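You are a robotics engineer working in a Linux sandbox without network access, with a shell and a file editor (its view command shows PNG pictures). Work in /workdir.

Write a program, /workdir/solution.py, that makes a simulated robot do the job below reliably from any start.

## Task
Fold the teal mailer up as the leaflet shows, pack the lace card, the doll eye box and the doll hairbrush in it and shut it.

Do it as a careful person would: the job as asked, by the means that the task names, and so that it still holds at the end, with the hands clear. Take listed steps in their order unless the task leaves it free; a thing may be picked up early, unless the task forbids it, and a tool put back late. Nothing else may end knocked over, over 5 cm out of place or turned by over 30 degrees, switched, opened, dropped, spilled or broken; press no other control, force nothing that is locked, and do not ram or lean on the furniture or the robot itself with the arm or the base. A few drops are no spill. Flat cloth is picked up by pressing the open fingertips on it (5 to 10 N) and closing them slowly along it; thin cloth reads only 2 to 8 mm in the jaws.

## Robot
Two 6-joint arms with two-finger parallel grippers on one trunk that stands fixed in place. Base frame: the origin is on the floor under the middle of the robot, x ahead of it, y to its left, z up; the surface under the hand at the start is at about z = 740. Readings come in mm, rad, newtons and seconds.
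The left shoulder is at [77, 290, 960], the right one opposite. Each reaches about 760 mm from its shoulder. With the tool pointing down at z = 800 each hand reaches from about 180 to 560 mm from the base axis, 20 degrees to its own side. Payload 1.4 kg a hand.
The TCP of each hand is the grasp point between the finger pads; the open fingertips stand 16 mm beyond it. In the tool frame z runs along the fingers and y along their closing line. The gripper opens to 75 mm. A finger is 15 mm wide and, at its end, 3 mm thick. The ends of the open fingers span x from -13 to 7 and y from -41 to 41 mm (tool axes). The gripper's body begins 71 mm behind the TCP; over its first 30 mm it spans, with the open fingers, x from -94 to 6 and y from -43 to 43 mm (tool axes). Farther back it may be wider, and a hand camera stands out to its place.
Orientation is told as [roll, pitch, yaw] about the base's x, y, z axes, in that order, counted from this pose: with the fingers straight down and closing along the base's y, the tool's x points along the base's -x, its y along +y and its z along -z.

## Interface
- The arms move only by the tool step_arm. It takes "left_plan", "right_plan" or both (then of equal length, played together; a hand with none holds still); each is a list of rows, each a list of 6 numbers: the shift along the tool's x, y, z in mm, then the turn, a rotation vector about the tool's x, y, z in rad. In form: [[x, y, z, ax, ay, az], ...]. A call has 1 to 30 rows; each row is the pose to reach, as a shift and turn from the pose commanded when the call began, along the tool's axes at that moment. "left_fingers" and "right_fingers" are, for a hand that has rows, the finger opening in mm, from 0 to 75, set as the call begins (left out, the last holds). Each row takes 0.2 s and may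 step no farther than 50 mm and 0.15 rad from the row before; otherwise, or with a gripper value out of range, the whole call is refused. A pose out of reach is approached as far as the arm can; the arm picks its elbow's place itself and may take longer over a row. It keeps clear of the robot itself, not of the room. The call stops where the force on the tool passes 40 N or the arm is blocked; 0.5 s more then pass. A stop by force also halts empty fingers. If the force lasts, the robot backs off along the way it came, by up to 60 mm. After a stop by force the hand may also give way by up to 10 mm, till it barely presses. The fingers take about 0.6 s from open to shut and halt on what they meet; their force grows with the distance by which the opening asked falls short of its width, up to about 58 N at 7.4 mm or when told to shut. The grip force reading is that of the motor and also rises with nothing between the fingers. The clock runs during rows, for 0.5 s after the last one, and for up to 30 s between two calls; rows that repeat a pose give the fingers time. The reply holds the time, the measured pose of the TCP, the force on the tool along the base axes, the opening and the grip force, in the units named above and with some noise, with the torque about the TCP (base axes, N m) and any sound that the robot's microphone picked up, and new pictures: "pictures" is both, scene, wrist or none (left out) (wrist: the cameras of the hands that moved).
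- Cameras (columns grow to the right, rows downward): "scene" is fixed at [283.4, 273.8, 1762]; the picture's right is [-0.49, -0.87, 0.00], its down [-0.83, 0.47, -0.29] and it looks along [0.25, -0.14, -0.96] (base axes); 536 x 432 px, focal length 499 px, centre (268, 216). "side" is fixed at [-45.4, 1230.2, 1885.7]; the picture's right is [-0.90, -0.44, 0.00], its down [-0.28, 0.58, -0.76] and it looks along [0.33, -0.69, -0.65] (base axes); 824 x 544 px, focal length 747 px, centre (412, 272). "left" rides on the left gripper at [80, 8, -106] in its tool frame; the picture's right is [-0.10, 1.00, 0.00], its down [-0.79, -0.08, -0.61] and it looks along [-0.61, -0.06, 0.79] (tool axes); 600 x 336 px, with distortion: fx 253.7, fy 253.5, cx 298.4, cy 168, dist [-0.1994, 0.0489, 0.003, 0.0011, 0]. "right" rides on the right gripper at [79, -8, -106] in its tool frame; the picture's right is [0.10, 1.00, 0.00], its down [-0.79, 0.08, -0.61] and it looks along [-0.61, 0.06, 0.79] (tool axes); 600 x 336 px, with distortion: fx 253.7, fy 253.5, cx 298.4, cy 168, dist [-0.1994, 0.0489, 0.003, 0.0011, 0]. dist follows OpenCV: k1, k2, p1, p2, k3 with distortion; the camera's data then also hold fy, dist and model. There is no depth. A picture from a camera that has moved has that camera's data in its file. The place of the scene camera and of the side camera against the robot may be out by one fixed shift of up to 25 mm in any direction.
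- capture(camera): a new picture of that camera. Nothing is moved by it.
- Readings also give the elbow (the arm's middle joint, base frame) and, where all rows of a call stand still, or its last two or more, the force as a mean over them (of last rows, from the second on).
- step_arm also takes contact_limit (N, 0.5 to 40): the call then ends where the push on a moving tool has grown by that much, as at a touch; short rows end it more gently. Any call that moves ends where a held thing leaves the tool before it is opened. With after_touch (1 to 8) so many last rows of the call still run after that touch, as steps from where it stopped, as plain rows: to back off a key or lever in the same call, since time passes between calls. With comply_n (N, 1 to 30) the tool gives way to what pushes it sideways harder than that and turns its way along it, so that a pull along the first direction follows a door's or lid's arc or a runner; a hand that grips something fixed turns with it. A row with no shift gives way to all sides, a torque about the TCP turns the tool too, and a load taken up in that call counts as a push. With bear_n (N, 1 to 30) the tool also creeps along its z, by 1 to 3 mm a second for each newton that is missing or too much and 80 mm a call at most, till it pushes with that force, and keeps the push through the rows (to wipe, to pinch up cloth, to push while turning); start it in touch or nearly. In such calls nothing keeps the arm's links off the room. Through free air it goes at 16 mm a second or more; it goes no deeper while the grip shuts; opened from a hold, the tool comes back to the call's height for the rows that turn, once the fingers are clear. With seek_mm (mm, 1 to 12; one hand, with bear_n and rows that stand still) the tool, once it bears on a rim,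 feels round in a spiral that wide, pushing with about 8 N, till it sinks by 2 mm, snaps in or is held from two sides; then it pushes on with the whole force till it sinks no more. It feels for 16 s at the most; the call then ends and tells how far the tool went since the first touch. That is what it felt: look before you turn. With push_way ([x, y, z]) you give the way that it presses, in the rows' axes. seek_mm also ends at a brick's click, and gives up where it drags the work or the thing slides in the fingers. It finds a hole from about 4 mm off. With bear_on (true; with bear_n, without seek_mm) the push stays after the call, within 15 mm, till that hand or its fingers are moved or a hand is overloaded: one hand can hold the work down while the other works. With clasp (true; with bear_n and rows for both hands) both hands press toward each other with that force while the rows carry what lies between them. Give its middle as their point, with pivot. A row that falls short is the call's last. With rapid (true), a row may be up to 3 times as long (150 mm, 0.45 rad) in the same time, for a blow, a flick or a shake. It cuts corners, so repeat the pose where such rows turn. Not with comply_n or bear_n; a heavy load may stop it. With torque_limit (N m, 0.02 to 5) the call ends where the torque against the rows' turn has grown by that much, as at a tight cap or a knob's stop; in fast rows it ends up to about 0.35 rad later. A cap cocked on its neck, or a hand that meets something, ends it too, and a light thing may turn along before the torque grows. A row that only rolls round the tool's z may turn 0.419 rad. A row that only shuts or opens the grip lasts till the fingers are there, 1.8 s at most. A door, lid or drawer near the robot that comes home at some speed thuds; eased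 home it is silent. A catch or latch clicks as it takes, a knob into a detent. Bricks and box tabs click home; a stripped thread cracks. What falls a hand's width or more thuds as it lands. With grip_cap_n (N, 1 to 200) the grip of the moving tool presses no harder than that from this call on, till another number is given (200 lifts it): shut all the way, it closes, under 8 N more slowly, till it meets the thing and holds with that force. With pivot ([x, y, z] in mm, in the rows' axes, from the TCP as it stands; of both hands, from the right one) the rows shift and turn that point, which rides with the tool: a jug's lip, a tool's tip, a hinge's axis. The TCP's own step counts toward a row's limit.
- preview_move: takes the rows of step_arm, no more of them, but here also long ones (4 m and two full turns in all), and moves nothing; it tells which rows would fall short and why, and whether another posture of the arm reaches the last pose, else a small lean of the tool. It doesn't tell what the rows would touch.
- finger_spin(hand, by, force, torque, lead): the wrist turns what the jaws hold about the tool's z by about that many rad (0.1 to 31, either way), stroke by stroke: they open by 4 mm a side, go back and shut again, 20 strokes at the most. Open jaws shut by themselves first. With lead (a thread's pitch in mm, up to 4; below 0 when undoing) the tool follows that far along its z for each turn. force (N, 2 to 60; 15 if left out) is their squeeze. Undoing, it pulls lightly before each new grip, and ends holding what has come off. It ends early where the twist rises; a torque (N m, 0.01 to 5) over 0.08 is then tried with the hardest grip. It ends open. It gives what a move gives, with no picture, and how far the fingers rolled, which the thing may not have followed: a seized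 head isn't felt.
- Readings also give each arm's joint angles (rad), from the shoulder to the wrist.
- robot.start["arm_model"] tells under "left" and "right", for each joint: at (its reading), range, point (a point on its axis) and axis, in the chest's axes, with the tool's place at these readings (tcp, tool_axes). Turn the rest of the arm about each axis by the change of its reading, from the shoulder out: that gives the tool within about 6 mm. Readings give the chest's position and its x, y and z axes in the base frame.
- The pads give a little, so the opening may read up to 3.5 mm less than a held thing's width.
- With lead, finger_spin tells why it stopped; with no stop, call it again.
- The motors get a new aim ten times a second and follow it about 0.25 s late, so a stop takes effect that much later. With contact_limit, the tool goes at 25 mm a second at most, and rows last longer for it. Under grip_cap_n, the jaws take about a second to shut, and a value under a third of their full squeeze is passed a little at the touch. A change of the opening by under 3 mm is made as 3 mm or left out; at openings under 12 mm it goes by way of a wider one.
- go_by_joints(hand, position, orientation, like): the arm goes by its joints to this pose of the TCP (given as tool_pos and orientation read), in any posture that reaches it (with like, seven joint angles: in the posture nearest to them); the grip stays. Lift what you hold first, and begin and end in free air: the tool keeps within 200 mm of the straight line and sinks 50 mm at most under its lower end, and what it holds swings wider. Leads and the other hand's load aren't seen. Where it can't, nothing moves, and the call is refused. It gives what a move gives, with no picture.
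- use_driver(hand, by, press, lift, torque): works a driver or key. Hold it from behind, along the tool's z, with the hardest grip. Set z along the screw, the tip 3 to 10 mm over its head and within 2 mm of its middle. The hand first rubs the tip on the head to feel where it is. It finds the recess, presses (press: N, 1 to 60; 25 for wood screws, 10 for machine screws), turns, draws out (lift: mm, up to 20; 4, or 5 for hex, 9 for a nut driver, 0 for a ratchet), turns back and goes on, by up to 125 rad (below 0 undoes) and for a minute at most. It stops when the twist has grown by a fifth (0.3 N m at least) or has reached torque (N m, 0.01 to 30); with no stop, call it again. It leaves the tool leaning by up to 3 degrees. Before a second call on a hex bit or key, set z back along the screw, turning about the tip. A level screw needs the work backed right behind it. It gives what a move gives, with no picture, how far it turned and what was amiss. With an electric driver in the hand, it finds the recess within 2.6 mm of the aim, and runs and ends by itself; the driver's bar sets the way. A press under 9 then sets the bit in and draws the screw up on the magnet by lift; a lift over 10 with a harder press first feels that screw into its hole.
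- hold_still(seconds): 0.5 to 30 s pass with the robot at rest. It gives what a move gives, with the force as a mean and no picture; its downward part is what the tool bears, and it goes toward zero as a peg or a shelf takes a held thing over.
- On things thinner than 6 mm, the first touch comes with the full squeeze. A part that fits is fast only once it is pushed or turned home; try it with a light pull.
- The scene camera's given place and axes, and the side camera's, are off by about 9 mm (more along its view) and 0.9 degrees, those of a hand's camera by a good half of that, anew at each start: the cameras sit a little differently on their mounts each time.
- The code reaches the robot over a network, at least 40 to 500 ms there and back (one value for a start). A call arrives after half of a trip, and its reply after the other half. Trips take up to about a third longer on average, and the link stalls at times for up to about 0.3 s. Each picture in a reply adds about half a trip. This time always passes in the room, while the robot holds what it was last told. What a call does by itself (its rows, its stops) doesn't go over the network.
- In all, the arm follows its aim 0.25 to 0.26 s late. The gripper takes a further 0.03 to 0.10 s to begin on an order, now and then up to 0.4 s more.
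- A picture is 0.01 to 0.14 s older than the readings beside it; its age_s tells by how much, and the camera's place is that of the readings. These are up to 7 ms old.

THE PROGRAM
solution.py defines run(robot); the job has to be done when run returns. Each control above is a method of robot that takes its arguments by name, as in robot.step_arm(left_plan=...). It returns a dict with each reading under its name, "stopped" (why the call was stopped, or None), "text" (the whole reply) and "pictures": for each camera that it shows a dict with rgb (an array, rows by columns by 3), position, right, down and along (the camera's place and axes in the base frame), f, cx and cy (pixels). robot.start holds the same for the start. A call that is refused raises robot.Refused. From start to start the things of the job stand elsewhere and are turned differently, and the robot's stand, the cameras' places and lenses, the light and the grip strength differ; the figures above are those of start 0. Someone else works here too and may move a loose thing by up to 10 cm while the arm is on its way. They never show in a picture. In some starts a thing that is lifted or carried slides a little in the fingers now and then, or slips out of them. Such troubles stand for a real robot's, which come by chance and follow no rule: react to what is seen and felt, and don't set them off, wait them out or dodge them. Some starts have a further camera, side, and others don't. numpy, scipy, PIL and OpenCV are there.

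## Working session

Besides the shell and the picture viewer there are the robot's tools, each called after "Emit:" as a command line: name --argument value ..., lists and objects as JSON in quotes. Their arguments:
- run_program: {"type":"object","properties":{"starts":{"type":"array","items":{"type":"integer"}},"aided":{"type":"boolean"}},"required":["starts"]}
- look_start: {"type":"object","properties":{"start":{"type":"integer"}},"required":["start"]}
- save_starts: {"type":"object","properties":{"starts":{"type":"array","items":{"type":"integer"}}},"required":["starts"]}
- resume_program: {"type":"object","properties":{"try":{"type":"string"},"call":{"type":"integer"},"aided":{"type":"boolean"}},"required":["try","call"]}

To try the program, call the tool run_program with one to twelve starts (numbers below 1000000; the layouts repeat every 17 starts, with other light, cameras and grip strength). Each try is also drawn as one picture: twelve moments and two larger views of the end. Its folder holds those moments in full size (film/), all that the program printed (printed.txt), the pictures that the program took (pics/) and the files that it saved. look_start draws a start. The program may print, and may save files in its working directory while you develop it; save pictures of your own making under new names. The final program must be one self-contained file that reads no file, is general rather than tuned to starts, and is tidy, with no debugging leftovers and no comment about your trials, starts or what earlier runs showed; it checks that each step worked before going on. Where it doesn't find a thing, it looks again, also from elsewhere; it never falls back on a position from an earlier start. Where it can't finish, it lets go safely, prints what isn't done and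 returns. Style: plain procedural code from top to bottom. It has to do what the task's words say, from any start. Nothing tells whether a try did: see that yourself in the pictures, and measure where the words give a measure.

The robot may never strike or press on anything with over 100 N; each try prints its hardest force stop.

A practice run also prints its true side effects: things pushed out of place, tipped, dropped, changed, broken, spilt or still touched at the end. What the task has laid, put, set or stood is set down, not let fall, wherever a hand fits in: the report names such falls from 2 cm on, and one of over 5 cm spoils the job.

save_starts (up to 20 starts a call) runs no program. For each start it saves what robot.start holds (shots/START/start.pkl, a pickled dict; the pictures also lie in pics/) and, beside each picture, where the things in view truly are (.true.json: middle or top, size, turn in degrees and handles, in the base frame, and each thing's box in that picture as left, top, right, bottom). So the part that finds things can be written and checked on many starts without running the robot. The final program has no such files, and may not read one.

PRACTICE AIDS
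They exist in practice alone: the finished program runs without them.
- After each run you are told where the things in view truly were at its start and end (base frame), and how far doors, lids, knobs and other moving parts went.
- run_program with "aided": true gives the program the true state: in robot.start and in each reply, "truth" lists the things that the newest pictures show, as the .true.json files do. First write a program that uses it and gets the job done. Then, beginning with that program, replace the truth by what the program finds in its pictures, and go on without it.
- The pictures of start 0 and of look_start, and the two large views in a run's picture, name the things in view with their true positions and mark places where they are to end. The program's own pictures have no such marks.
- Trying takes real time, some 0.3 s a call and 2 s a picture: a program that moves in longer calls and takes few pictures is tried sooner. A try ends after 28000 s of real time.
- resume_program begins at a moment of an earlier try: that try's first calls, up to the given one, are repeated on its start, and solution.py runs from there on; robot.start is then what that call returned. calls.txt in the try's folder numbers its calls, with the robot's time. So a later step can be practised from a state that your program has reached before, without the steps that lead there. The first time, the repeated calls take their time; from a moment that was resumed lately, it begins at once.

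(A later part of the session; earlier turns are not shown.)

```bash
cd /workdir && ls && wc -l src/*.py
```

```text
__pycache__
dev
mk.sh
pics
runs
shots
solution.py
src
start0
tmp
   88 src/a_math.py
  232 src/b_arm.py
  100 src/c_mailer.py
  237 src/d_vision.py
   64 src/d_vision2.py
  100 src/d_vision3.py
   79 src/e_start.py
  177 src/f_hand.py
   96 src/f_look.py
  161 src/g_fold.py
   88 src/h_walls.py
  144 src/i_sides.py
  185 src/j_things.py
  158 src/k_lid.py
   42 src/l_run.py
 1951 total
```

```bash
cd /workdir && cat src/a_math.py src/b_arm.py src/c_mailer.py
```

```text
"""Folds a roll-end mailer with two arms, packs three things in it and shuts it.

Lengths are in mm and poses are 4 x 4 matrices in the world frame, in which the table top is z = TABLE.
"""
import re
from itertools import product
from types import SimpleNamespace

import cv2
import numpy as np
from scipy.ndimage import map_coordinates
from scipy.sparse.csgraph import dijkstra
from scipy.spatial.distance import cdist
from scipy.spatial.transform import Rotation

TABLE = 740.0
HANDS = ("left", "right")
S = SimpleNamespace()


class Trouble(Exception):
    """A step has gone wrong."""


# ---------------------------------------------------------------- geometry

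DOWN = np.diag([-1.0, 1.0, -1.0])
UP = np.array([0.0, 0.0, 1.0])


def vec(*x):
    return np.array(x[0] if len(x) == 1 else x, float)


def unit(v):
    v = np.asarray(v, float)
    return v / (np.linalg.norm(v, axis=-1, keepdims=True) + 1e-12)


def turn(rotvec):
    return cv2.Rodrigues(np.asarray(rotvec, float))[0]


def rotvec_of(R):
    return Rotation.from_matrix(R).as_rotvec()


def frame(R, p):
    M = np.eye(4)
    M[:3, :3], M[:3, 3] = R, p
    return M


def inverse(M):
    return frame(M[:3, :3].T, -M[:3, :3].T @ M[:3, 3])


def apply(M, X):
    return np.asarray(X, float) @ M[:3, :3].T + M[:3, 3]


def nudge(x):
    """The pose of a shift x[:3] and a turn x[3:6]."""
    return frame(turn(x[3:6]), x[:3])


def twist_of(M):
    return np.r_[M[:3, 3], rotvec_of(M[:3, :3])]


def on_table(x, y, yaw, z=TABLE):
    return frame(turn([0, 0, yaw]), [x, y, z])


def squared_up(R):
    u, _, v = np.linalg.svd(R)
    return u @ v


def wrap(angle, period=2 * np.pi):
    return (angle + period / 2) % period - period / 2


def jacobian(f, x, steps):
    r = f(x)
    return r, np.stack([(f(x + np.eye(len(x))[i] * s) - r) / s for i, s in enumerate(steps)], 1)


# ---------------------------------------------------------------- the arms' model

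JOINTS = [0, 1, 3, 4, 5, 6]
CHEST = vec(0, 0, 960)
TIP = vec(-0.7, 0, 16)
STIFFNESS = vec(80, 80, 80, 10, 10, 10)
FRICTION = vec(4, 14.5, 11, 9, 7, 8) / 1000
# What is estimated for an arm, as (expected, spread): joint offsets, flex under weight (rad per N m),
# backlash, the place of its base and the place of its camera on the mount.
ARM_GUESS = np.r_[np.zeros(6), vec(0, 0.75, 2.5, 9, 9, 0) / 1000, vec(3, 1.2, 1, 0.8, 1.6, 0.7) / 1000, np.zeros(12)]
ARM_SPREAD = np.r_[vec(10, 15, 15, 20, 25, 45) / 1000, vec(0.01, 0.5, 1, 3, 5, 0.01) / 1000, np.full(6, 0.001),
                   [1, 1, 1, 0.002, 0.002, 0.002], [4, 4, 8, 0.007, 0.007, 0.007]]


def read_pose(reply, hand):
    return frame(Rotation.from_euler("xyz", reply[hand + "_orientation"]).as_matrix() @ DOWN, reply[hand + "_tool_pos"])


def camera_pose(picture):
    return frame(squared_up(vec([picture["right"], picture["down"], picture["along"]]).T), picture["position"])


def make_arm(start, hand):
    model = start["arm_model"][hand]
    arm = SimpleNamespace(
        at=vec(model["at"])[JOINTS], limits=vec(model["range"])[JOINTS], axes=unit(vec(model["axis"])[JOINTS]),
        points=vec(model["point"])[JOINTS] + CHEST, home=frame(squared_up(vec(model["tool_axes"]).T), model["tcp"] + CHEST),
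        mount=inverse(read_pose(start, hand)) @ camera_pose(start["pictures"][hand]),
        errors=ARM_GUESS.copy(), commanded=read_pose(start, hand), opening=start[hand + "_grip_width"])
    arm.q, arm.aim, arm.way, arm.push = arm.at.copy(), arm.at.copy(), np.zeros(6), np.zeros(3)
    arm.extra, arm.contact, arm.load = np.zeros(3), TIP, np.zeros((0, 3))
    return arm


def forward(arm, q):
    """The TCP's pose as the motors read it, with each joint's axis and a point on it."""
    M, axes, points = np.eye(4), np.zeros((6, 3)), np.zeros((6, 3))
    for i in range(6):
        axes[i], points[i] = M[:3, :3] @ arm.axes[i], M[:3, :3] @ arm.points[i] + M[:3, 3]
        R = turn(arm.axes[i] * (q[i] - arm.at[i]))
        M = M @ frame(R, arm.points[i] - R @ arm.points[i])
    return M @ arm.home, axes, points


def solve_joints(arm, goal, q):
    """Joint angles near q for a pose as the motors read it, and how far they miss it."""
    weights, q = vec(1, 1, 1, 200, 200, 200), np.array(q)
    for _ in range(60):
        M, axes, points = forward(arm, q)
        miss = np.r_[goal[:3, 3] - M[:3, 3], rotvec_of(goal[:3, :3] @ M[:3, :3].T)] * weights
        if np.linalg.norm(miss) < 0.02:
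            break
        Jm = np.vstack([np.cross(axes, M[:3, 3] - points).T, axes.T]) * weights[:, None]
        step = np.linalg.solve(Jm.T @ Jm + 20 * np.eye(6), Jm.T @ miss)
        q = np.clip(q + step * min(1, 0.4 / (abs(step).max() + 1e-12)), *arm.limits.T)
    return q, np.linalg.norm(miss)


def weight_torques(arm, q):
    M, axes, points = forward(arm, q)
    links = [(1.47, 2, points[1:3].mean(0)), (0.98, 3, points[2:4].mean(0)), (0.47, 4, points[3:5].mean(0)),
             (0.4, 5, points[5]), (0.7, 6, apply(M, [-44, 0, -90]))]
    lever = np.stack([axes[:, 1], -axes[:, 0], np.zeros(6)], 1)
    torques = np.zeros(6)
    for mass, n, middle in links:
        torques[:n] += 9.81e-3 * mass * ((middle - points[:n]) * lever[:n]).sum(1)
    return torques


def base_pose(arm, errors, stand):
    foot = frame(np.eye(3), arm.points[0])
    chest = frame(np.eye(3), CHEST)
    return chest @ nudge(stand) @ inverse(chest) @ foot @ nudge(errors[18:24]) @ inverse(foot)


def link_angles(errors, q, way, torques):
    return q + errors[:6] + errors[6:12] * torques - errors[12:18] * way


def true_pose(hand):
    """Where the TCP really is, by the last readings."""
    arm = S.arms[hand]
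    q = link_angles(arm.errors, arm.q, arm.way, weight_torques(arm, arm.q))
    return base_pose(arm, arm.errors, S.stand) @ forward(arm, q)[0]


def true_mount(arm):
    return arm.mount @ nudge(arm.errors[24:30])


def motor_angles(hand, goal, near):
    """The motor angles, backlash aside, that bring the TCP to a true pose, and how far they miss it."""
    arm = S.arms[hand]
    q, miss = solve_joints(arm, inverse(base_pose(arm, arm.errors, S.stand)) @ goal, near + arm.errors[:6])
    q = q - arm.errors[:6] - arm.errors[6:12] * weight_torques(arm, q)
    return q, miss + 200 * np.abs(q - np.clip(q, *arm.limits.T)).sum()


# ---------------------------------------------------------------- moving

def call(name, **arguments):
    """Runs a control of the robot and keeps its readings."""
    reply = getattr(S.robot, name)(**arguments)
    if "left_tool_pos" in reply:
        S.reply = reply
        S.clicks += reply["text"].count("click")
        for hand, arm in S.arms.items():
            arm.q = solve_joints(arm, read_pose(reply, hand), vec(reply[hand + "_joint angles"])[JOINTS])[0]
            arm.way = np.clip((arm.aim - arm.q) / (0.5 * FRICTION), -1, 1)
    return reply


def between(A, B, step, angle=0.1):
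    """Even poses from A (left out) to B."""
    w, d = rotvec_of(B[:3, :3] @ A[:3, :3].T), B[:3, 3] - A[:3, 3]
    n = int(max(1, np.ceil(np.linalg.norm(d) / step), np.ceil(np.linalg.norm(w) / angle)))
    return [frame(turn(w * i / n) @ A[:3, :3], A[:3, 3] + d * i / n) for i in range(1, n + 1)]


def send(aims, fingers=None, **options):
    """Plays lists of motor aims, one list a hand, in as many calls as they need.

    Card that comes free between the fingers ends a call; unless a thing is being carried, the rest is then played on.
    """
    rows = {hand: [] for hand in aims}
    for i in range(max(len(a) for a in aims.values())):
        legs = {hand: (rows[hand][-1] if i else (S.arms[hand].commanded, None), a[min(i, len(a) - 1)]) for hand, a in aims.items()}
        legs = {hand: (last[0], forward(S.arms[hand], aim)[0], aim) for hand, (last, aim) in legs.items()}
        n = max(len(between(A, B, 48, 0.145)) for A, B, _ in legs.values())
        for hand, (A, B, aim) in legs.items():
            w, d = rotvec_of(B[:3, :3] @ A[:3, :3].T), B[:3, 3] - A[:3, 3]
            rows[hand] += [(frame(turn(w * k / n) @ A[:3, :3], A[:3, 3] + d * k / n), aim) for k in range(1, n + 1)]
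    for first in range(0, len(next(iter(rows.values()))), 30):
        arguments = dict(options)
        for hand in aims:
            arm, part = S.arms[hand], rows[hand][first:first + 30]
            arguments[hand + "_plan"] = [twist_of(inverse(arm.commanded) @ pose).tolist() for pose, _ in part]
            arm.commanded, arm.aim = part[-1][0], solve_joints(arm, *part[-1])[0]
            if fingers and fingers.get(hand) is not None:
                arguments[hand + "_fingers"] = arm.opening = float(fingers[hand])
        reply = call("step_arm", **arguments)
        if reply["stopped"]:
            done = first + int((re.findall(r"row (\d+)", reply["stopped"]) or [1])[0]) - 1
            rest = {hand: [aim for _, aim in rows[hand][done:]] if hand in aims else [arm.aim] for hand, arm in S.arms.items()}
            for hand, arm in S.arms.items():
                arm.commanded, arm.aim = read_pose(reply, hand), arm.q.copy()
            if "left the tool" in reply["stopped"] and not any(len(arm.load) for arm in S.arms.values()):
                return send(rest, fingers, **options)
            raise Trouble(reply["stopped"])
        for hand in aims:
            if f"{hand} hand out of reach" in reply["text"]:
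                jump(hand, true_pose(hand))
                raise Trouble(f"the {hand} arm was held back")
    return reply


def aims_along(hand, path, pushes):
    """Motor aims that lead the TCP through true poses in spite of friction and backlash, exerting these forces."""
    arm = S.arms[hand]
    lash = arm.errors[12:18]
    before, way, aims = arm.q - lash * arm.way, arm.way.copy(), []
    for pose, force in zip(path, pushes):
        q, miss = motor_angles(hand, pose, before)
        if miss > 3:
            raise Trouble(f"the {hand} hand cannot reach {pose[:3, 3].round()}")
        way = np.clip(way + (q - before) / 0.0012, -1, 1)
        M, axes, points = forward(arm, q)
        torques = np.cross(axes, apply(M, arm.contact) - points) @ force / 1000
        aims.append(np.clip(q + way * (FRICTION + lash) + torques / STIFFNESS, *arm.limits.T))
        before = q
    arm.goal, arm.push = path[-1], pushes[-1]
    return aims


def rows_to(hand, poses, step, push):
    """Poses and forces, row by row, of straight lines through poses; push (N) is one force for all or one for each."""
    arm, path, pushes = S.arms[hand], [], []
    last, last_force = arm.goal, arm.push
    for pose, force in zip(poses, np.broadcast_to(np.zeros(3) if push is None else push, (len(poses), 3))):
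        leg = between(last, pose, step, min(0.13, 0.03 + step / 200))
        leg += [pose] * (int(np.linalg.norm(force - last_force) / 2) - len(leg))
        path += leg
        pushes += list(np.linspace(last_force, force, len(leg) + 1)[1:])
        last, last_force = pose, force
    return path, pushes


def follow(hand, poses, step=20, fingers=None, push=None, rest=1, **options):
    """Moves in straight lines through true poses, step mm to a row."""
    path, pushes = rows_to(hand, poses, step, push)
    return send({hand: aims_along(hand, path + path[-1:] * rest, pushes + pushes[-1:] * rest)}, {hand: fingers}, **options)


def settle(hand, within=0.8):
    """Works off what is left between the hand and its goal in free air."""
    arm = S.arms[hand]
    for _ in range(4):
        if np.linalg.norm(true_pose(hand)[:3, 3] - arm.goal[:3, 3]) < within:
            break
        short = motor_angles(hand, arm.goal, arm.q)[0] - (arm.q - arm.errors[12:18] * arm.way)
        pushing = np.sign(short) * (arm.aim - arm.q) > 0.5 * FRICTION
        aim = np.where(pushing, arm.aim + short, arm.q + short + 0.85 * np.sign(short) * FRICTION)
        send({hand: [np.where(abs(short) > 0.001, aim, arm.aim)] * 2})


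def jump(hand, pose):
    """Goes to a true pose by the joints, which also makes the commanded pose known."""
    arm = S.arms[hand]
    q = motor_angles(hand, pose, arm.q)[0]
    arm.commanded, arm.aim, arm.goal = forward(arm, q)[0], q, pose
    angles = Rotation.from_matrix(arm.commanded[:3, :3] @ DOWN).as_euler("xyz")
    return call("go_by_joints", hand=hand, position=arm.commanded[:3, 3].tolist(), orientation=angles.tolist(),
                like=np.insert(q, 2, 0).tolist())


def fingertip(hand):
    return apply(true_pose(hand), TIP)


def guide(hand, poses, axes, pushes, most, step=8, fingers=None):
    """Leads the fingertips through poses against a load, pushing harder where they trail.

    The pushes expected and the most that is added to them (N) are given along each pose's own axes.
    """
    arm, count = S.arms[hand], len(poses)
    for pose, R, push in zip(poses, np.broadcast_to(axes, (count, 3, 3)), np.broadcast_to(pushes, (count, 3))):
        follow(hand, [pose], step=step, fingers=fingers, push=R @ (push + arm.extra), rest=0)
        M, joints, points = forward(arm, arm.q)
        levers = np.cross(joints, apply(M, TIP) - points)
        give = levers.T @ (levers / STIFFNESS[:, None]) / 1000
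        more = 0.7 * np.linalg.solve(give + 1.5 * np.eye(3), apply(pose, TIP) - fingertip(hand))
        arm.extra = np.clip(arm.extra + R.T @ more, -vec(most), most)
# ---------------------------------------------------------------- the mailer's model
# The mailer's frame lies on the table under the middle of its floor: u runs to the lid, v to the left.

CARD = 2.8
HALF_DEPTH, HALF_WIDTH, WALL = 61.5, 98.0, 73.0
SIDES = {"left": 1, "right": -1}


def make_panels():
    """Each panel as it lies in the flat blank: its parent, a point on its crease, its way from there, its outline."""
    def both(half):
        return half + [(u, -v) for u, v in half[::-1]]

    ear = [(62.8, 94.5), (131.7, 94.5), (129.5, 127), (115.8, 151.5), (68, 151.5), (63.5, 149)]
    rows = [("floor", None, (0, 0), (1, 0), both([(-61.5, 98), (61.5, 98)])),
            ("front", "floor", (-61.5, 0), (-1, 0), both([(-61.5, 94.5), (-133.8, 94.5), (-133.8, 11), (-127, 8), (-123, 2)])),
            ("back", "floor", (61.5, 0), (1, 0), both([(61.5, 94.5), (134.5, 94.5)])),
            ("lid", "back", (134.5, 0), (1, 0), both([(134.5, 87), (253, 87)])),
            ("tuck", "lid", (253, 0), (1, 0), both([(253, 81.8), (300.4, 81.6), (312.5, 76.1), (318.8, 64.2)]))]
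    sided = [("front ear", "front", 94.5, [(-u, v) for u, v in ear]), ("back ear", "back", 94.5, ear),
             ("wing", "lid", 87, [(135.5, 87), (246, 87), (223.7, 149.9), (186.8, 149.9), (169.8, 138.1), (153.1, 123.1), (142, 107.4)]),
             ("outer", "floor", 98, [(-62.3, 98), (62.3, 98), (62.3, 171), (-62.3, 171)]),
             ("top", "{} outer", 171, [(-58.5, 171), (58.5, 171), (58.2, 178), (-58.2, 178)]),
             ("inner", "{} top", 178, [(-58.2, 178), (58.2, 178), (55.2, 248.2), (-55.2, 248.2)])]
    for side, s in SIDES.items():
        rows += [(f"{side} {name}", parent.format(side), (0, s * crease), (0, s), [(u, s * v) for u, v in outline])
                 for name, parent, crease, outline in sided]
    panels = {}
    for name, parent, crease, way, outline in rows:
        outline = vec(outline)
        if cv2.contourArea(outline.astype(np.float32), True) < 0:
            outline = outline[::-1]
        panels[name] = SimpleNamespace(parent=parent, crease=vec(*crease, CARD / 2), axis=np.cross([*way, 0], UP), outline=outline)
    return panels


PANELS = make_panels()
FOLDS = list(PANELS)[1:]


def make_mailer(x, y, yaw):
    return SimpleNamespace(place=vec(x, y, yaw), angles=dict.fromkeys(FOLDS, 0.0))


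def panel_poses(mailer):
    """For each panel, the pose that takes its points in the flat blank to the world. Angles are in degrees."""
    poses = {"floor": on_table(*mailer.place)}
    for name in FOLDS:
        panel = PANELS[name]
        R = turn(panel.axis * np.radians(mailer.angles[name]))
        poses[name] = poses[panel.parent] @ frame(R, panel.crease - R @ panel.crease)
    return poses


def inside(outline, points):
    a, b = outline, np.roll(outline, -1, 0)
    x, y = points[:, :1], points[:, 1:2]
    crossing = (a[:, 1] > y) != (b[:, 1] > y)
    return (crossing & (x < a[:, 0] + (y - a[:, 1]) * (b[:, 0] - a[:, 0]) / (b[:, 1] - a[:, 1] + 1e-12))).sum(1) % 2 == 1


def make_rims():
    """Points along the panels' outlines: (panel's number, place, outward normal, whether the card is cut there)."""
    rows = []
    for number, panel in enumerate(PANELS.values()):
        for a, b in zip(panel.outline, np.roll(panel.outline, -1, 0)):
            length, (du, dv) = np.linalg.norm(b - a), unit(b - a)
            if length > 10:
                rows += [(number, *(a + (b - a) * t / length), 0, dv, -du, 0) for t in np.linspace(3, length - 3, int(length / 5))]
    rows = vec(rows)
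    joined = sum(inside(panel.outline, rows[:, 1:3] + 0.3 * rows[:, 4:6]) for panel in PANELS.values())
    return rows[:, 0].astype(int), rows[:, 1:4], rows[:, 4:7], joined == 0


RIM_PANEL, RIM_POINT, RIM_NORMAL, RIM_CUT = make_rims()


def carried_by(name):
    """A panel and all that hang on it."""
    return [name] + [n for child in FOLDS if PANELS[child].parent == name for n in carried_by(child)]


def refolded(angles, mailer=None):
    mailer = mailer or S.mailer
    return SimpleNamespace(place=mailer.place, angles={**mailer.angles, **angles})


def ray_hits(poses, eye, points):
    """For rays from the eye through the points: the share of the way at which each meets each panel (else inf)."""
    shares = np.full((len(points), len(PANELS)), np.inf)
    for number, (name, panel) in enumerate(PANELS.items()):
        back = inverse(poses[name])
        e, p = apply(back, eye), apply(back, points)
        face = CARD if e[2] > CARD / 2 else 0.0
        share = (e[2] - face) / (e[2] - p[:, 2] + 1e-12)
        hit = (share > 0) & inside(panel.outline, e + share[:, None] * (p - e))
        shares[hit, number] = share[hit]
    return shares
```

```bash
cd /workdir && cat src/e_start.py src/f_hand.py src/f_look.py
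```

```text
# ---------------------------------------------------------------- getting ready

PARKED = {hand: frame(turn([0, 0, 0.5 * s]) @ DOWN, [230, 430 * s, 1020]) for hand, s in SIDES.items()}


def begin(robot):
    S.robot, S.reply, S.stand, S.clicks = robot, robot.start, np.zeros(6), 0
    S.arms = {hand: make_arm(robot.start, hand) for hand in HANDS}
    S.fixed_cameras, S.sightings, S.stays, S.obstacles, S.things, S.packed = {}, [], [], [], {}, []
    S.mailer = make_mailer(400, 150, 0)
    for hand in HANDS:
        here = read_pose(robot.start, hand)
        jump(hand, frame(here[:3, :3], [*here[:2, 3], max(here[2, 3], 1000)]))
        follow(hand, [PARKED[hand]], step=45)


def find_blank():
    """Finds the flat blank roughly: with the scene camera, or else with the left hand's."""
    for lookout in (None, (370, 330, 90, 0), (370, 180, 90, 0)):
        for view in views_from("left", [lookout]) if lookout else [take_view("scene")]:
            place, fit = search_mailer(view, np.radians(np.arange(-60, 61, 3)))
            if fit > 0.6:
                S.mailer.place = place
                S.stays.append(place)
                return
    raise Trouble("the blank was not found")


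def viewpoints(hand, count):
    """Varied poses of a hand from which its camera sees much of the blank, in a short order."""
    arm, room, random, chosen = S.arms[hand], surroundings(hand), np.random.default_rng(len(S.sightings)), []
    middle = spot(40, 0, 0)
    middle = middle + unit(arm.points[0] - middle) * (1, 1, 0) * np.clip(np.hypot(*(arm.points[0] - middle)[:2]) - 510, 0, 130)
    for _ in range(300 * count):
        place = middle + random.uniform((-130, -200, 70), (60, 200, 190))
        heading = np.arctan2(*(place - arm.points[0])[1::-1])
        R = turn([0, 0, heading + random.uniform(-1.6, 1.6)]) @ turn([*random.uniform(-0.6, 0.6, 2), 0]) @ DOWN
        pose = frame(R, place)
        eye, sight = apply(pose, [80, 0, -106]), R @ vec(-0.4, 0, 0.9)
        if sight[2] > -0.65 or np.linalg.norm(eye + sight * (TABLE - eye[2]) / sight[2] - middle) > 110 or place[0] > 560:
            continue
        q, miss = motor_angles(hand, pose, arm.q)
        if miss < 0.5 and min((q - arm.limits[:, 0]).min(), (arm.limits[:, 1] - q).min()) > 0.15 and room(q, 75) > 35:
            chosen.append((q[5], pose))
        if len(chosen) == count:
            break
    return [pose for _, pose in sorted(chosen, key=lambda c: c[0])]


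def learn_arm(hand, count):
    """Looks at the flat blank from many poses and calibrates the arm by it."""
    for number, pose in enumerate(viewpoints(hand, count)):
        travel(hand, pose, 75 * (number % 2))
        call("hold_still", seconds=0.5)
        known = sum(s.hand == hand for s in S.sightings)
        if add_sighting(take_view(hand), wide=known < 4) and known in (0, 1, 3):
            calibrate()
    travel(hand, PARKED[hand], 75)
    return calibrate()


def get_ready():
    """Calibrates both arms and the scene camera on the flat blank, then finds the furniture and the things."""
    for hand in HANDS:
        for _ in range(3):
            if sum(s.hand == hand for s in S.sightings) < 9:
                if not S.sightings or S.sightings[-1].hand == hand:
                    find_blank()
                learn_arm(hand, 12)
    view = take_view("scene")
    S.fixed_cameras["scene"] = view.camera = locate_camera(view, S.mailer, FIXED_SPREAD, (30, 20, 12, 6, 3, 3))[0]
    views = [view] + views_from("right", LOOKOUTS[:3])
    S.station, fit = locate_station(views)
    if fit < 0.3:
        raise Trouble("the other work on the table was not made out")
    S.obstacles = [(vec(low) + (*S.station, TABLE), vec(high) + (*S.station, TABLE), skin) for low, high, skin in FURNITURE]
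    find_things(LOOKS, views)


# ---------------------------------------------------------------- keeping clear

def make_hand_balls():
    """Balls that fill the hand (tool frame): middle, radius and the sign with which each follows the opening."""
    balls = []
    for z, back, thick in ((14, -7.5, 3.3), (6, -10, 4), (-4, -17, 5), (-15, -27, 7), (-28, -39, 11), (-44, -55, 19), (-62, -90, 20)):
        for x in np.linspace(back + thick / 2, 8 - thick / 2, 2 + int((8 - back) / max(thick, 9))):
            balls += [(x, s * thick / 2, z, thick / 2, s) for s in (-1, 1)]
    balls += [(x, y, -86, 16, 0) for x in np.linspace(-80, -8, 4) for y in np.linspace(-31, 31, 4)]
    balls += [(-44, 0, z, 32, 0) for z in (-115, -140, -166)] + [(-82, 0, -112, 16, 0)]
    balls += [(x, 0, z, 8, 0) for x, z in ((0, -120), (20, -119), (40, -118), (60, -117))] + [(88, 0, -113, 22, 0)]
    return vec(balls)


HAND_BALLS = make_hand_balls()
FINGERTIP = HAND_BALLS[:, 2] > -10
THING_BALL = 10.0
PLATFORM = (vec(-300, -430, 815), vec(150, 430, 892), 0)


def make_panel_sides():
    """For each panel, the lines (normal, distance) around it."""
    sides = np.zeros((len(PANELS), 8, 3))
    for number, panel in enumerate(PANELS.values()):
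        hull = cv2.convexHull(panel.outline.astype(np.float32))[:, 0].astype(float)
        normals = unit(np.roll(hull, -1, 0) - hull)[:, ::-1] * (1, -1)
        sides[number] = np.c_[normals, (normals * hull).sum(1)][np.arange(8) % len(hull)]
    return sides


PANEL_SIDES = make_panel_sides()


def arm_balls(hand, q, opening):
    """The middles and radii of balls that fill a hand and its arm at these motor angles."""
    arm = S.arms[hand]
    M, axes, points = forward(arm, link_angles(arm.errors, q, 0, weight_torques(arm, q)))
    middles = apply(M, np.vstack([HAND_BALLS[:, :3] + np.outer(HAND_BALLS[:, 4], (0, opening / 2, 0)), arm.load]))
    along = unit(points[3] - points[2])
    over = np.cross(along, axes[2])
    bend = points[2] + 60 * (0.97 * over + 0.24 * along) * np.sign(np.dot(over, points[2] - points[1]) + 1e-9)
    links = [(points[4] + 25 * axes[4], 38), (points[3], 38), ((points[3] + points[4]) / 2, 36), (points[2], 50)]
    links += [(bend + t * (points[3] - bend), 36) for t in np.linspace(0, 0.8, 5)]
    links += [(points[1] + t * (points[2] - points[1]), 45) for t in (0.3, 0.55, 0.8)]
    middles = np.vstack([middles, [p for p, _ in links]])
    return apply(base_pose(arm, arm.errors, S.stand), middles), np.r_[HAND_BALLS[:, 3], [THING_BALL] * len(arm.load), [r for _, r in links]]


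def panel_gaps(poses, middles, radii):
    """The gap between each panel and each ball."""
    local = np.einsum("pji,pnj->pni", poses[:, :3, :3], middles - poses[:, None, :3, 3])
    beside = (np.einsum("pki,pni->pnk", PANEL_SIDES[..., :2], local[..., :2]) - PANEL_SIDES[:, None, :, 2]).max(2)
    return np.hypot(np.maximum(beside, 0), np.maximum(abs(local[..., 2] - CARD / 2) - CARD / 2, 0)) - radii


def box_gaps(box, middles, radii):
    """The gap between each ball and a box (low corner, high corner, thickness of a rounded skin)."""
    return np.linalg.norm(middles - np.clip(middles, box[0], box[1]), axis=1) - box[2] - radii


def guarded_balls(hand, aim):
    """Balls along an arm's commanded pose, as large as the robot keeps clear of its other arm."""
    M, _, points = forward(S.arms[hand], aim)
    middles = np.vstack([np.linspace(points[2], points[3], 7), np.linspace(points[3], points[4], 3)[1:],
                         np.linspace(points[5], apply(M, [-44, 0, -100]), 2)])
    return middles, np.r_[[66] * 7, [48] * 4]


def balls_gap(a, b):
    return (cdist(a[0], b[0]) - a[1][:, None] - b[1]).min()


def other(hand):
    return HANDS[1 - HANDS.index(hand)]


def thing_balls(name, place):
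    """The middles of balls that fill a thing where it lies."""
    half = vec(SIZES[name]) / 2 - THING_BALL + 1
    return apply(on_table(*place), [(u, v, 8) for u in np.linspace(-half[0], half[0], 5) for v in (-half[1], half[1])])


def things_gap(middles, radii, but=None):
    gaps = [(cdist(thing_balls(name, place), middles) - radii).min() for name, place in S.things.items() if name != but]
    return min(gaps, default=np.inf) - THING_BALL


def surroundings(hand, target=None):
    """A function that tells how much room a hand and its arm have at given motor angles and opening.

    With a thing as their target, the fingers may touch that and the table.
    """
    poses, mate = vec(list(panel_poses(S.mailer).values())), S.arms[other(hand)]
    mate_balls, mate_guard = arm_balls(other(hand), mate.q, mate.opening), guarded_balls(other(hand), mate.aim)
    first = (HAND_BALLS[:, 2] > -35).sum() if target else 0

    def room(q, opening):
        middles, radii = arm_balls(hand, q, opening)
        gaps = [(middles[:, 2] - TABLE - radii)[first:].min(), panel_gaps(poses, middles, radii).min(), things_gap(middles, radii, target),
                balls_gap((middles, radii), mate_balls) - 10, balls_gap(guarded_balls(hand, q), mate_guard) + 10,
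                box_gaps(PLATFORM, middles[:-3], radii[:-3]).min() - 15]
        return min(gaps + [box_gaps(box, middles, radii).min() for box in S.obstacles])
    return room


def joint_line(a, b):
    count = int(np.ceil(max(abs(b - a) / vec(0.07, 0.07, 0.08, 0.12, 0.12, 0.14)))) + 1
    return list(np.linspace(a, b, count + 1)[1:])


def posture(hand, pose):
    """The motor angles for a true pose, or None where it is out of reach."""
    arm = S.arms[hand]
    heading = arm.axes[0, 2] * np.arctan2(*(apply(pose, [-44, 0, -166]) - arm.points[0])[1::-1])
    for seed in (arm.q, *[vec(heading, 0.5, 1.6, 0.6, 1.57, roll) for roll in (0, 1.5, -1.5)]):
        q, miss = motor_angles(hand, pose, seed)
        if miss < 1:
            return q
    return None


def travel(hand, pose, fingers=None):
    """Takes a hand through free air to a true pose, by a detour where the direct way is too tight."""
    arm, room, random = S.arms[hand], surroundings(hand), np.random.default_rng(0)
    opening, end = arm.opening if fingers is None else fingers, posture(hand, pose)
    if end is None:
        raise Trouble(f"the {hand} hand cannot reach {pose[:3, 3].round()}")
    widest, ends = max(opening, arm.opening), [(arm.q, true_pose(hand)), (end, pose)]
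    slack = [(q, room(q, widest)) for q, _ in ends]

    def is_clear(a, b):
        return all(room(q, widest) > min([22] + [gap - 2 + 25 * abs(q - e).max() for e, gap in slack]) for q in joint_line(a, b))

    def stop_near(q, at):
        shift = random.normal(0, 40, 3) + (UP - at[:3, 2]) * random.uniform(0, 120)
        return motor_angles(hand, frame(at[:3, :3], at[:3, 3] + shift), q)[0]

    stops, links = [arm.q, end], np.zeros((2, 2))
    links[0, 1] = is_clear(arm.q, end) * (1e-3 + np.linalg.norm(end - arm.q))
    for attempt in range(150):
        lengths, previous = dijkstra(links, directed=False, indices=0, return_predecessors=True)
        if np.isfinite(lengths[1]):
            break
        stop = stop_near(*ends[attempt % 2])
        if attempt % 5 == 4:
            stop = stop + (motor_angles(hand, PARKED[hand], arm.q)[0] - stop) * random.uniform(0.3, 1, 6)
        if room(stop, widest) > 22:
            links = np.pad(links, (0, 1))
            for i in np.argsort([np.linalg.norm(s - stop) for s in stops])[:6].tolist() + [0, 1]:
                links[i, -1] = links[i, -1] or is_clear(stops[i], stop) * np.linalg.norm(stops[i] - stop)
            stops.append(stop)
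    else:
        raise Trouble(f"the {hand} hand finds no free way to {pose[:3, 3].round()}")
    aims, at = [], 1
    while at:
        aims, at = joint_line(stops[previous[at]], stops[at]) + aims, previous[at]
    way = np.sign(end - ([arm.q] + aims)[-2])
    arm.goal, arm.push, arm.extra = pose, np.zeros(3), np.zeros(3)
    return send({hand: aims + [end + way * (FRICTION + arm.errors[12:18])] * 2}, {hand: fingers})


# ---------------------------------------------------------------- placing the fingertips

def attitude(pointing, camera_side):
    """The tool's axes for fingers that point one way, with the hand's camera (tool x) toward another."""
    z = unit(pointing)
    x = unit(camera_side - z * np.dot(camera_side, z))
    return vec([x, np.cross(z, x), z]).T


def leaning(way, degrees):
    """Pointing down, and by so many degrees along a level way."""
    return unit(way) * np.sin(np.radians(degrees)) - UP * np.cos(np.radians(degrees))


def tip_at(R, point, tip=TIP):
    return frame(R, vec(point) - R @ tip)
# ---------------------------------------------------------------- looking

# Where the right hand looks down on the table from: x, y, its camera's bearing and its lean away from that.
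LOOKOUTS = [(410, -10, 90, -5), (420, -170, 90, -5), (400, -340, -90, -5), (330, -120, 180, 0), (450, -150, 200, 15)]


def high_pose(x, y, camera, lean, height):
    toward = turn([0, 0, np.radians(camera)])[:, 0]
    return tip_at(attitude(leaning(-toward, lean), toward), (x, y, TABLE + height))


def has_room(hand, pose):
    q = posture(hand, pose)
    return q is not None and surroundings(hand)(q, 0) > 28


def views_from(hand, lookouts):
    views = []
    for pose in [high_pose(*lookout, 210) for lookout in lookouts]:
        if has_room(hand, pose):
            travel(hand, pose, 0)
            call("hold_still", seconds=0.5)
            views.append(take_view(hand))
    return views


def stand_by(*hands):
    """Takes hands to where they are out of the way and their cameras see the mailer."""
    for hand in hands:
        s = SIDES[hand]
        points = np.linspace(S.mailer.place[:2] + (-40, 160 * s), (300, 260 * s), 4)
        poses = [high_pose(*point, camera * s, 10, 230) for point in points for camera in (70, 95)]
        travel(hand, next((pose for pose in poses if has_room(hand, pose)), PARKED[hand]), 0)


def look(changed=(), hands=HANDS):
    """Reads the mailer's place and folds, of which some may have changed; searches for it if need be. Gives the views."""
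    for _ in range(2):
        stand_by(*hands)
        call("hold_still", seconds=0.5)
        views, known = [take_view(name) for name in (*hands, "scene")], S.mailer
        results = [(read_mailer(views, changed), S.mailer)]
        for view in views[::-1]:
            if results[-1][0] > 0.8:
                break
            S.mailer = refolded({}, known)
            S.mailer.place = search_mailer(view, known.place[2] + np.radians(np.arange(-45, 46, 3)))[0]
            results.append((read_mailer(views, changed), S.mailer))
        share, S.mailer = max(results, key=lambda result: result[0])
        if share > 0.7:
            return views
        changed = FOLDS
    raise Trouble("the mailer could not be made out")


def make_sure(hand):
    """Checks from close by that the mailer is still where it was last seen."""
    view = take_view(hand)
    found, expected = rim_counts([view], [view.camera], S.mailer, PANELS, 6)
    if found.sum() < 0.45 * expected.sum() - 10:
        raise Trouble("the mailer is not where it was")


def find_things(names, views=()):
    """Finds things in these views, or else from one lookout after the other."""
    missing, lookouts = list(names), list(LOOKOUTS)
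    while missing:
        for name in list(missing):
            fits = [locate_thing(view, name, vec(S.station[0] + 30, -160), 310) for view in views]
            fit, place = max(fits, key=lambda result: result[0], default=(0, None))
            if fit > SURE:
                S.things[name] = place
                missing.remove(name)
        if missing and not lookouts:
            raise Trouble(f"the {missing[0]} was not found")
        if missing:
            views = views_from("right", [lookouts.pop(0)])


def back_off(trouble):
    """Ends whatever the hands were doing: they stop pressing, let go and withdraw."""
    print("Trying again:", trouble)
    for hand, arm in S.arms.items():
        arm.goal, arm.push, arm.extra, arm.contact = true_pose(hand), np.zeros(3), np.zeros(3), TIP
        width = S.reply[hand + "_grip_width"]
        if len(arm.load) and width > 5:
            continue
        arm.load = np.zeros((0, 3))
        if fingertip(hand)[2] < TABLE + 215:
            try:
                follow(hand, [arm.goal], fingers=min(width + 20 * (width > arm.opening + 1), 75), rest=3, grip_cap_n=200)
                follow(hand, [raised(arm.goal, 25 * UP - 25 * arm.goal[:3, 2])], step=10)
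            except Trouble:
                arm.goal = true_pose(hand)
```

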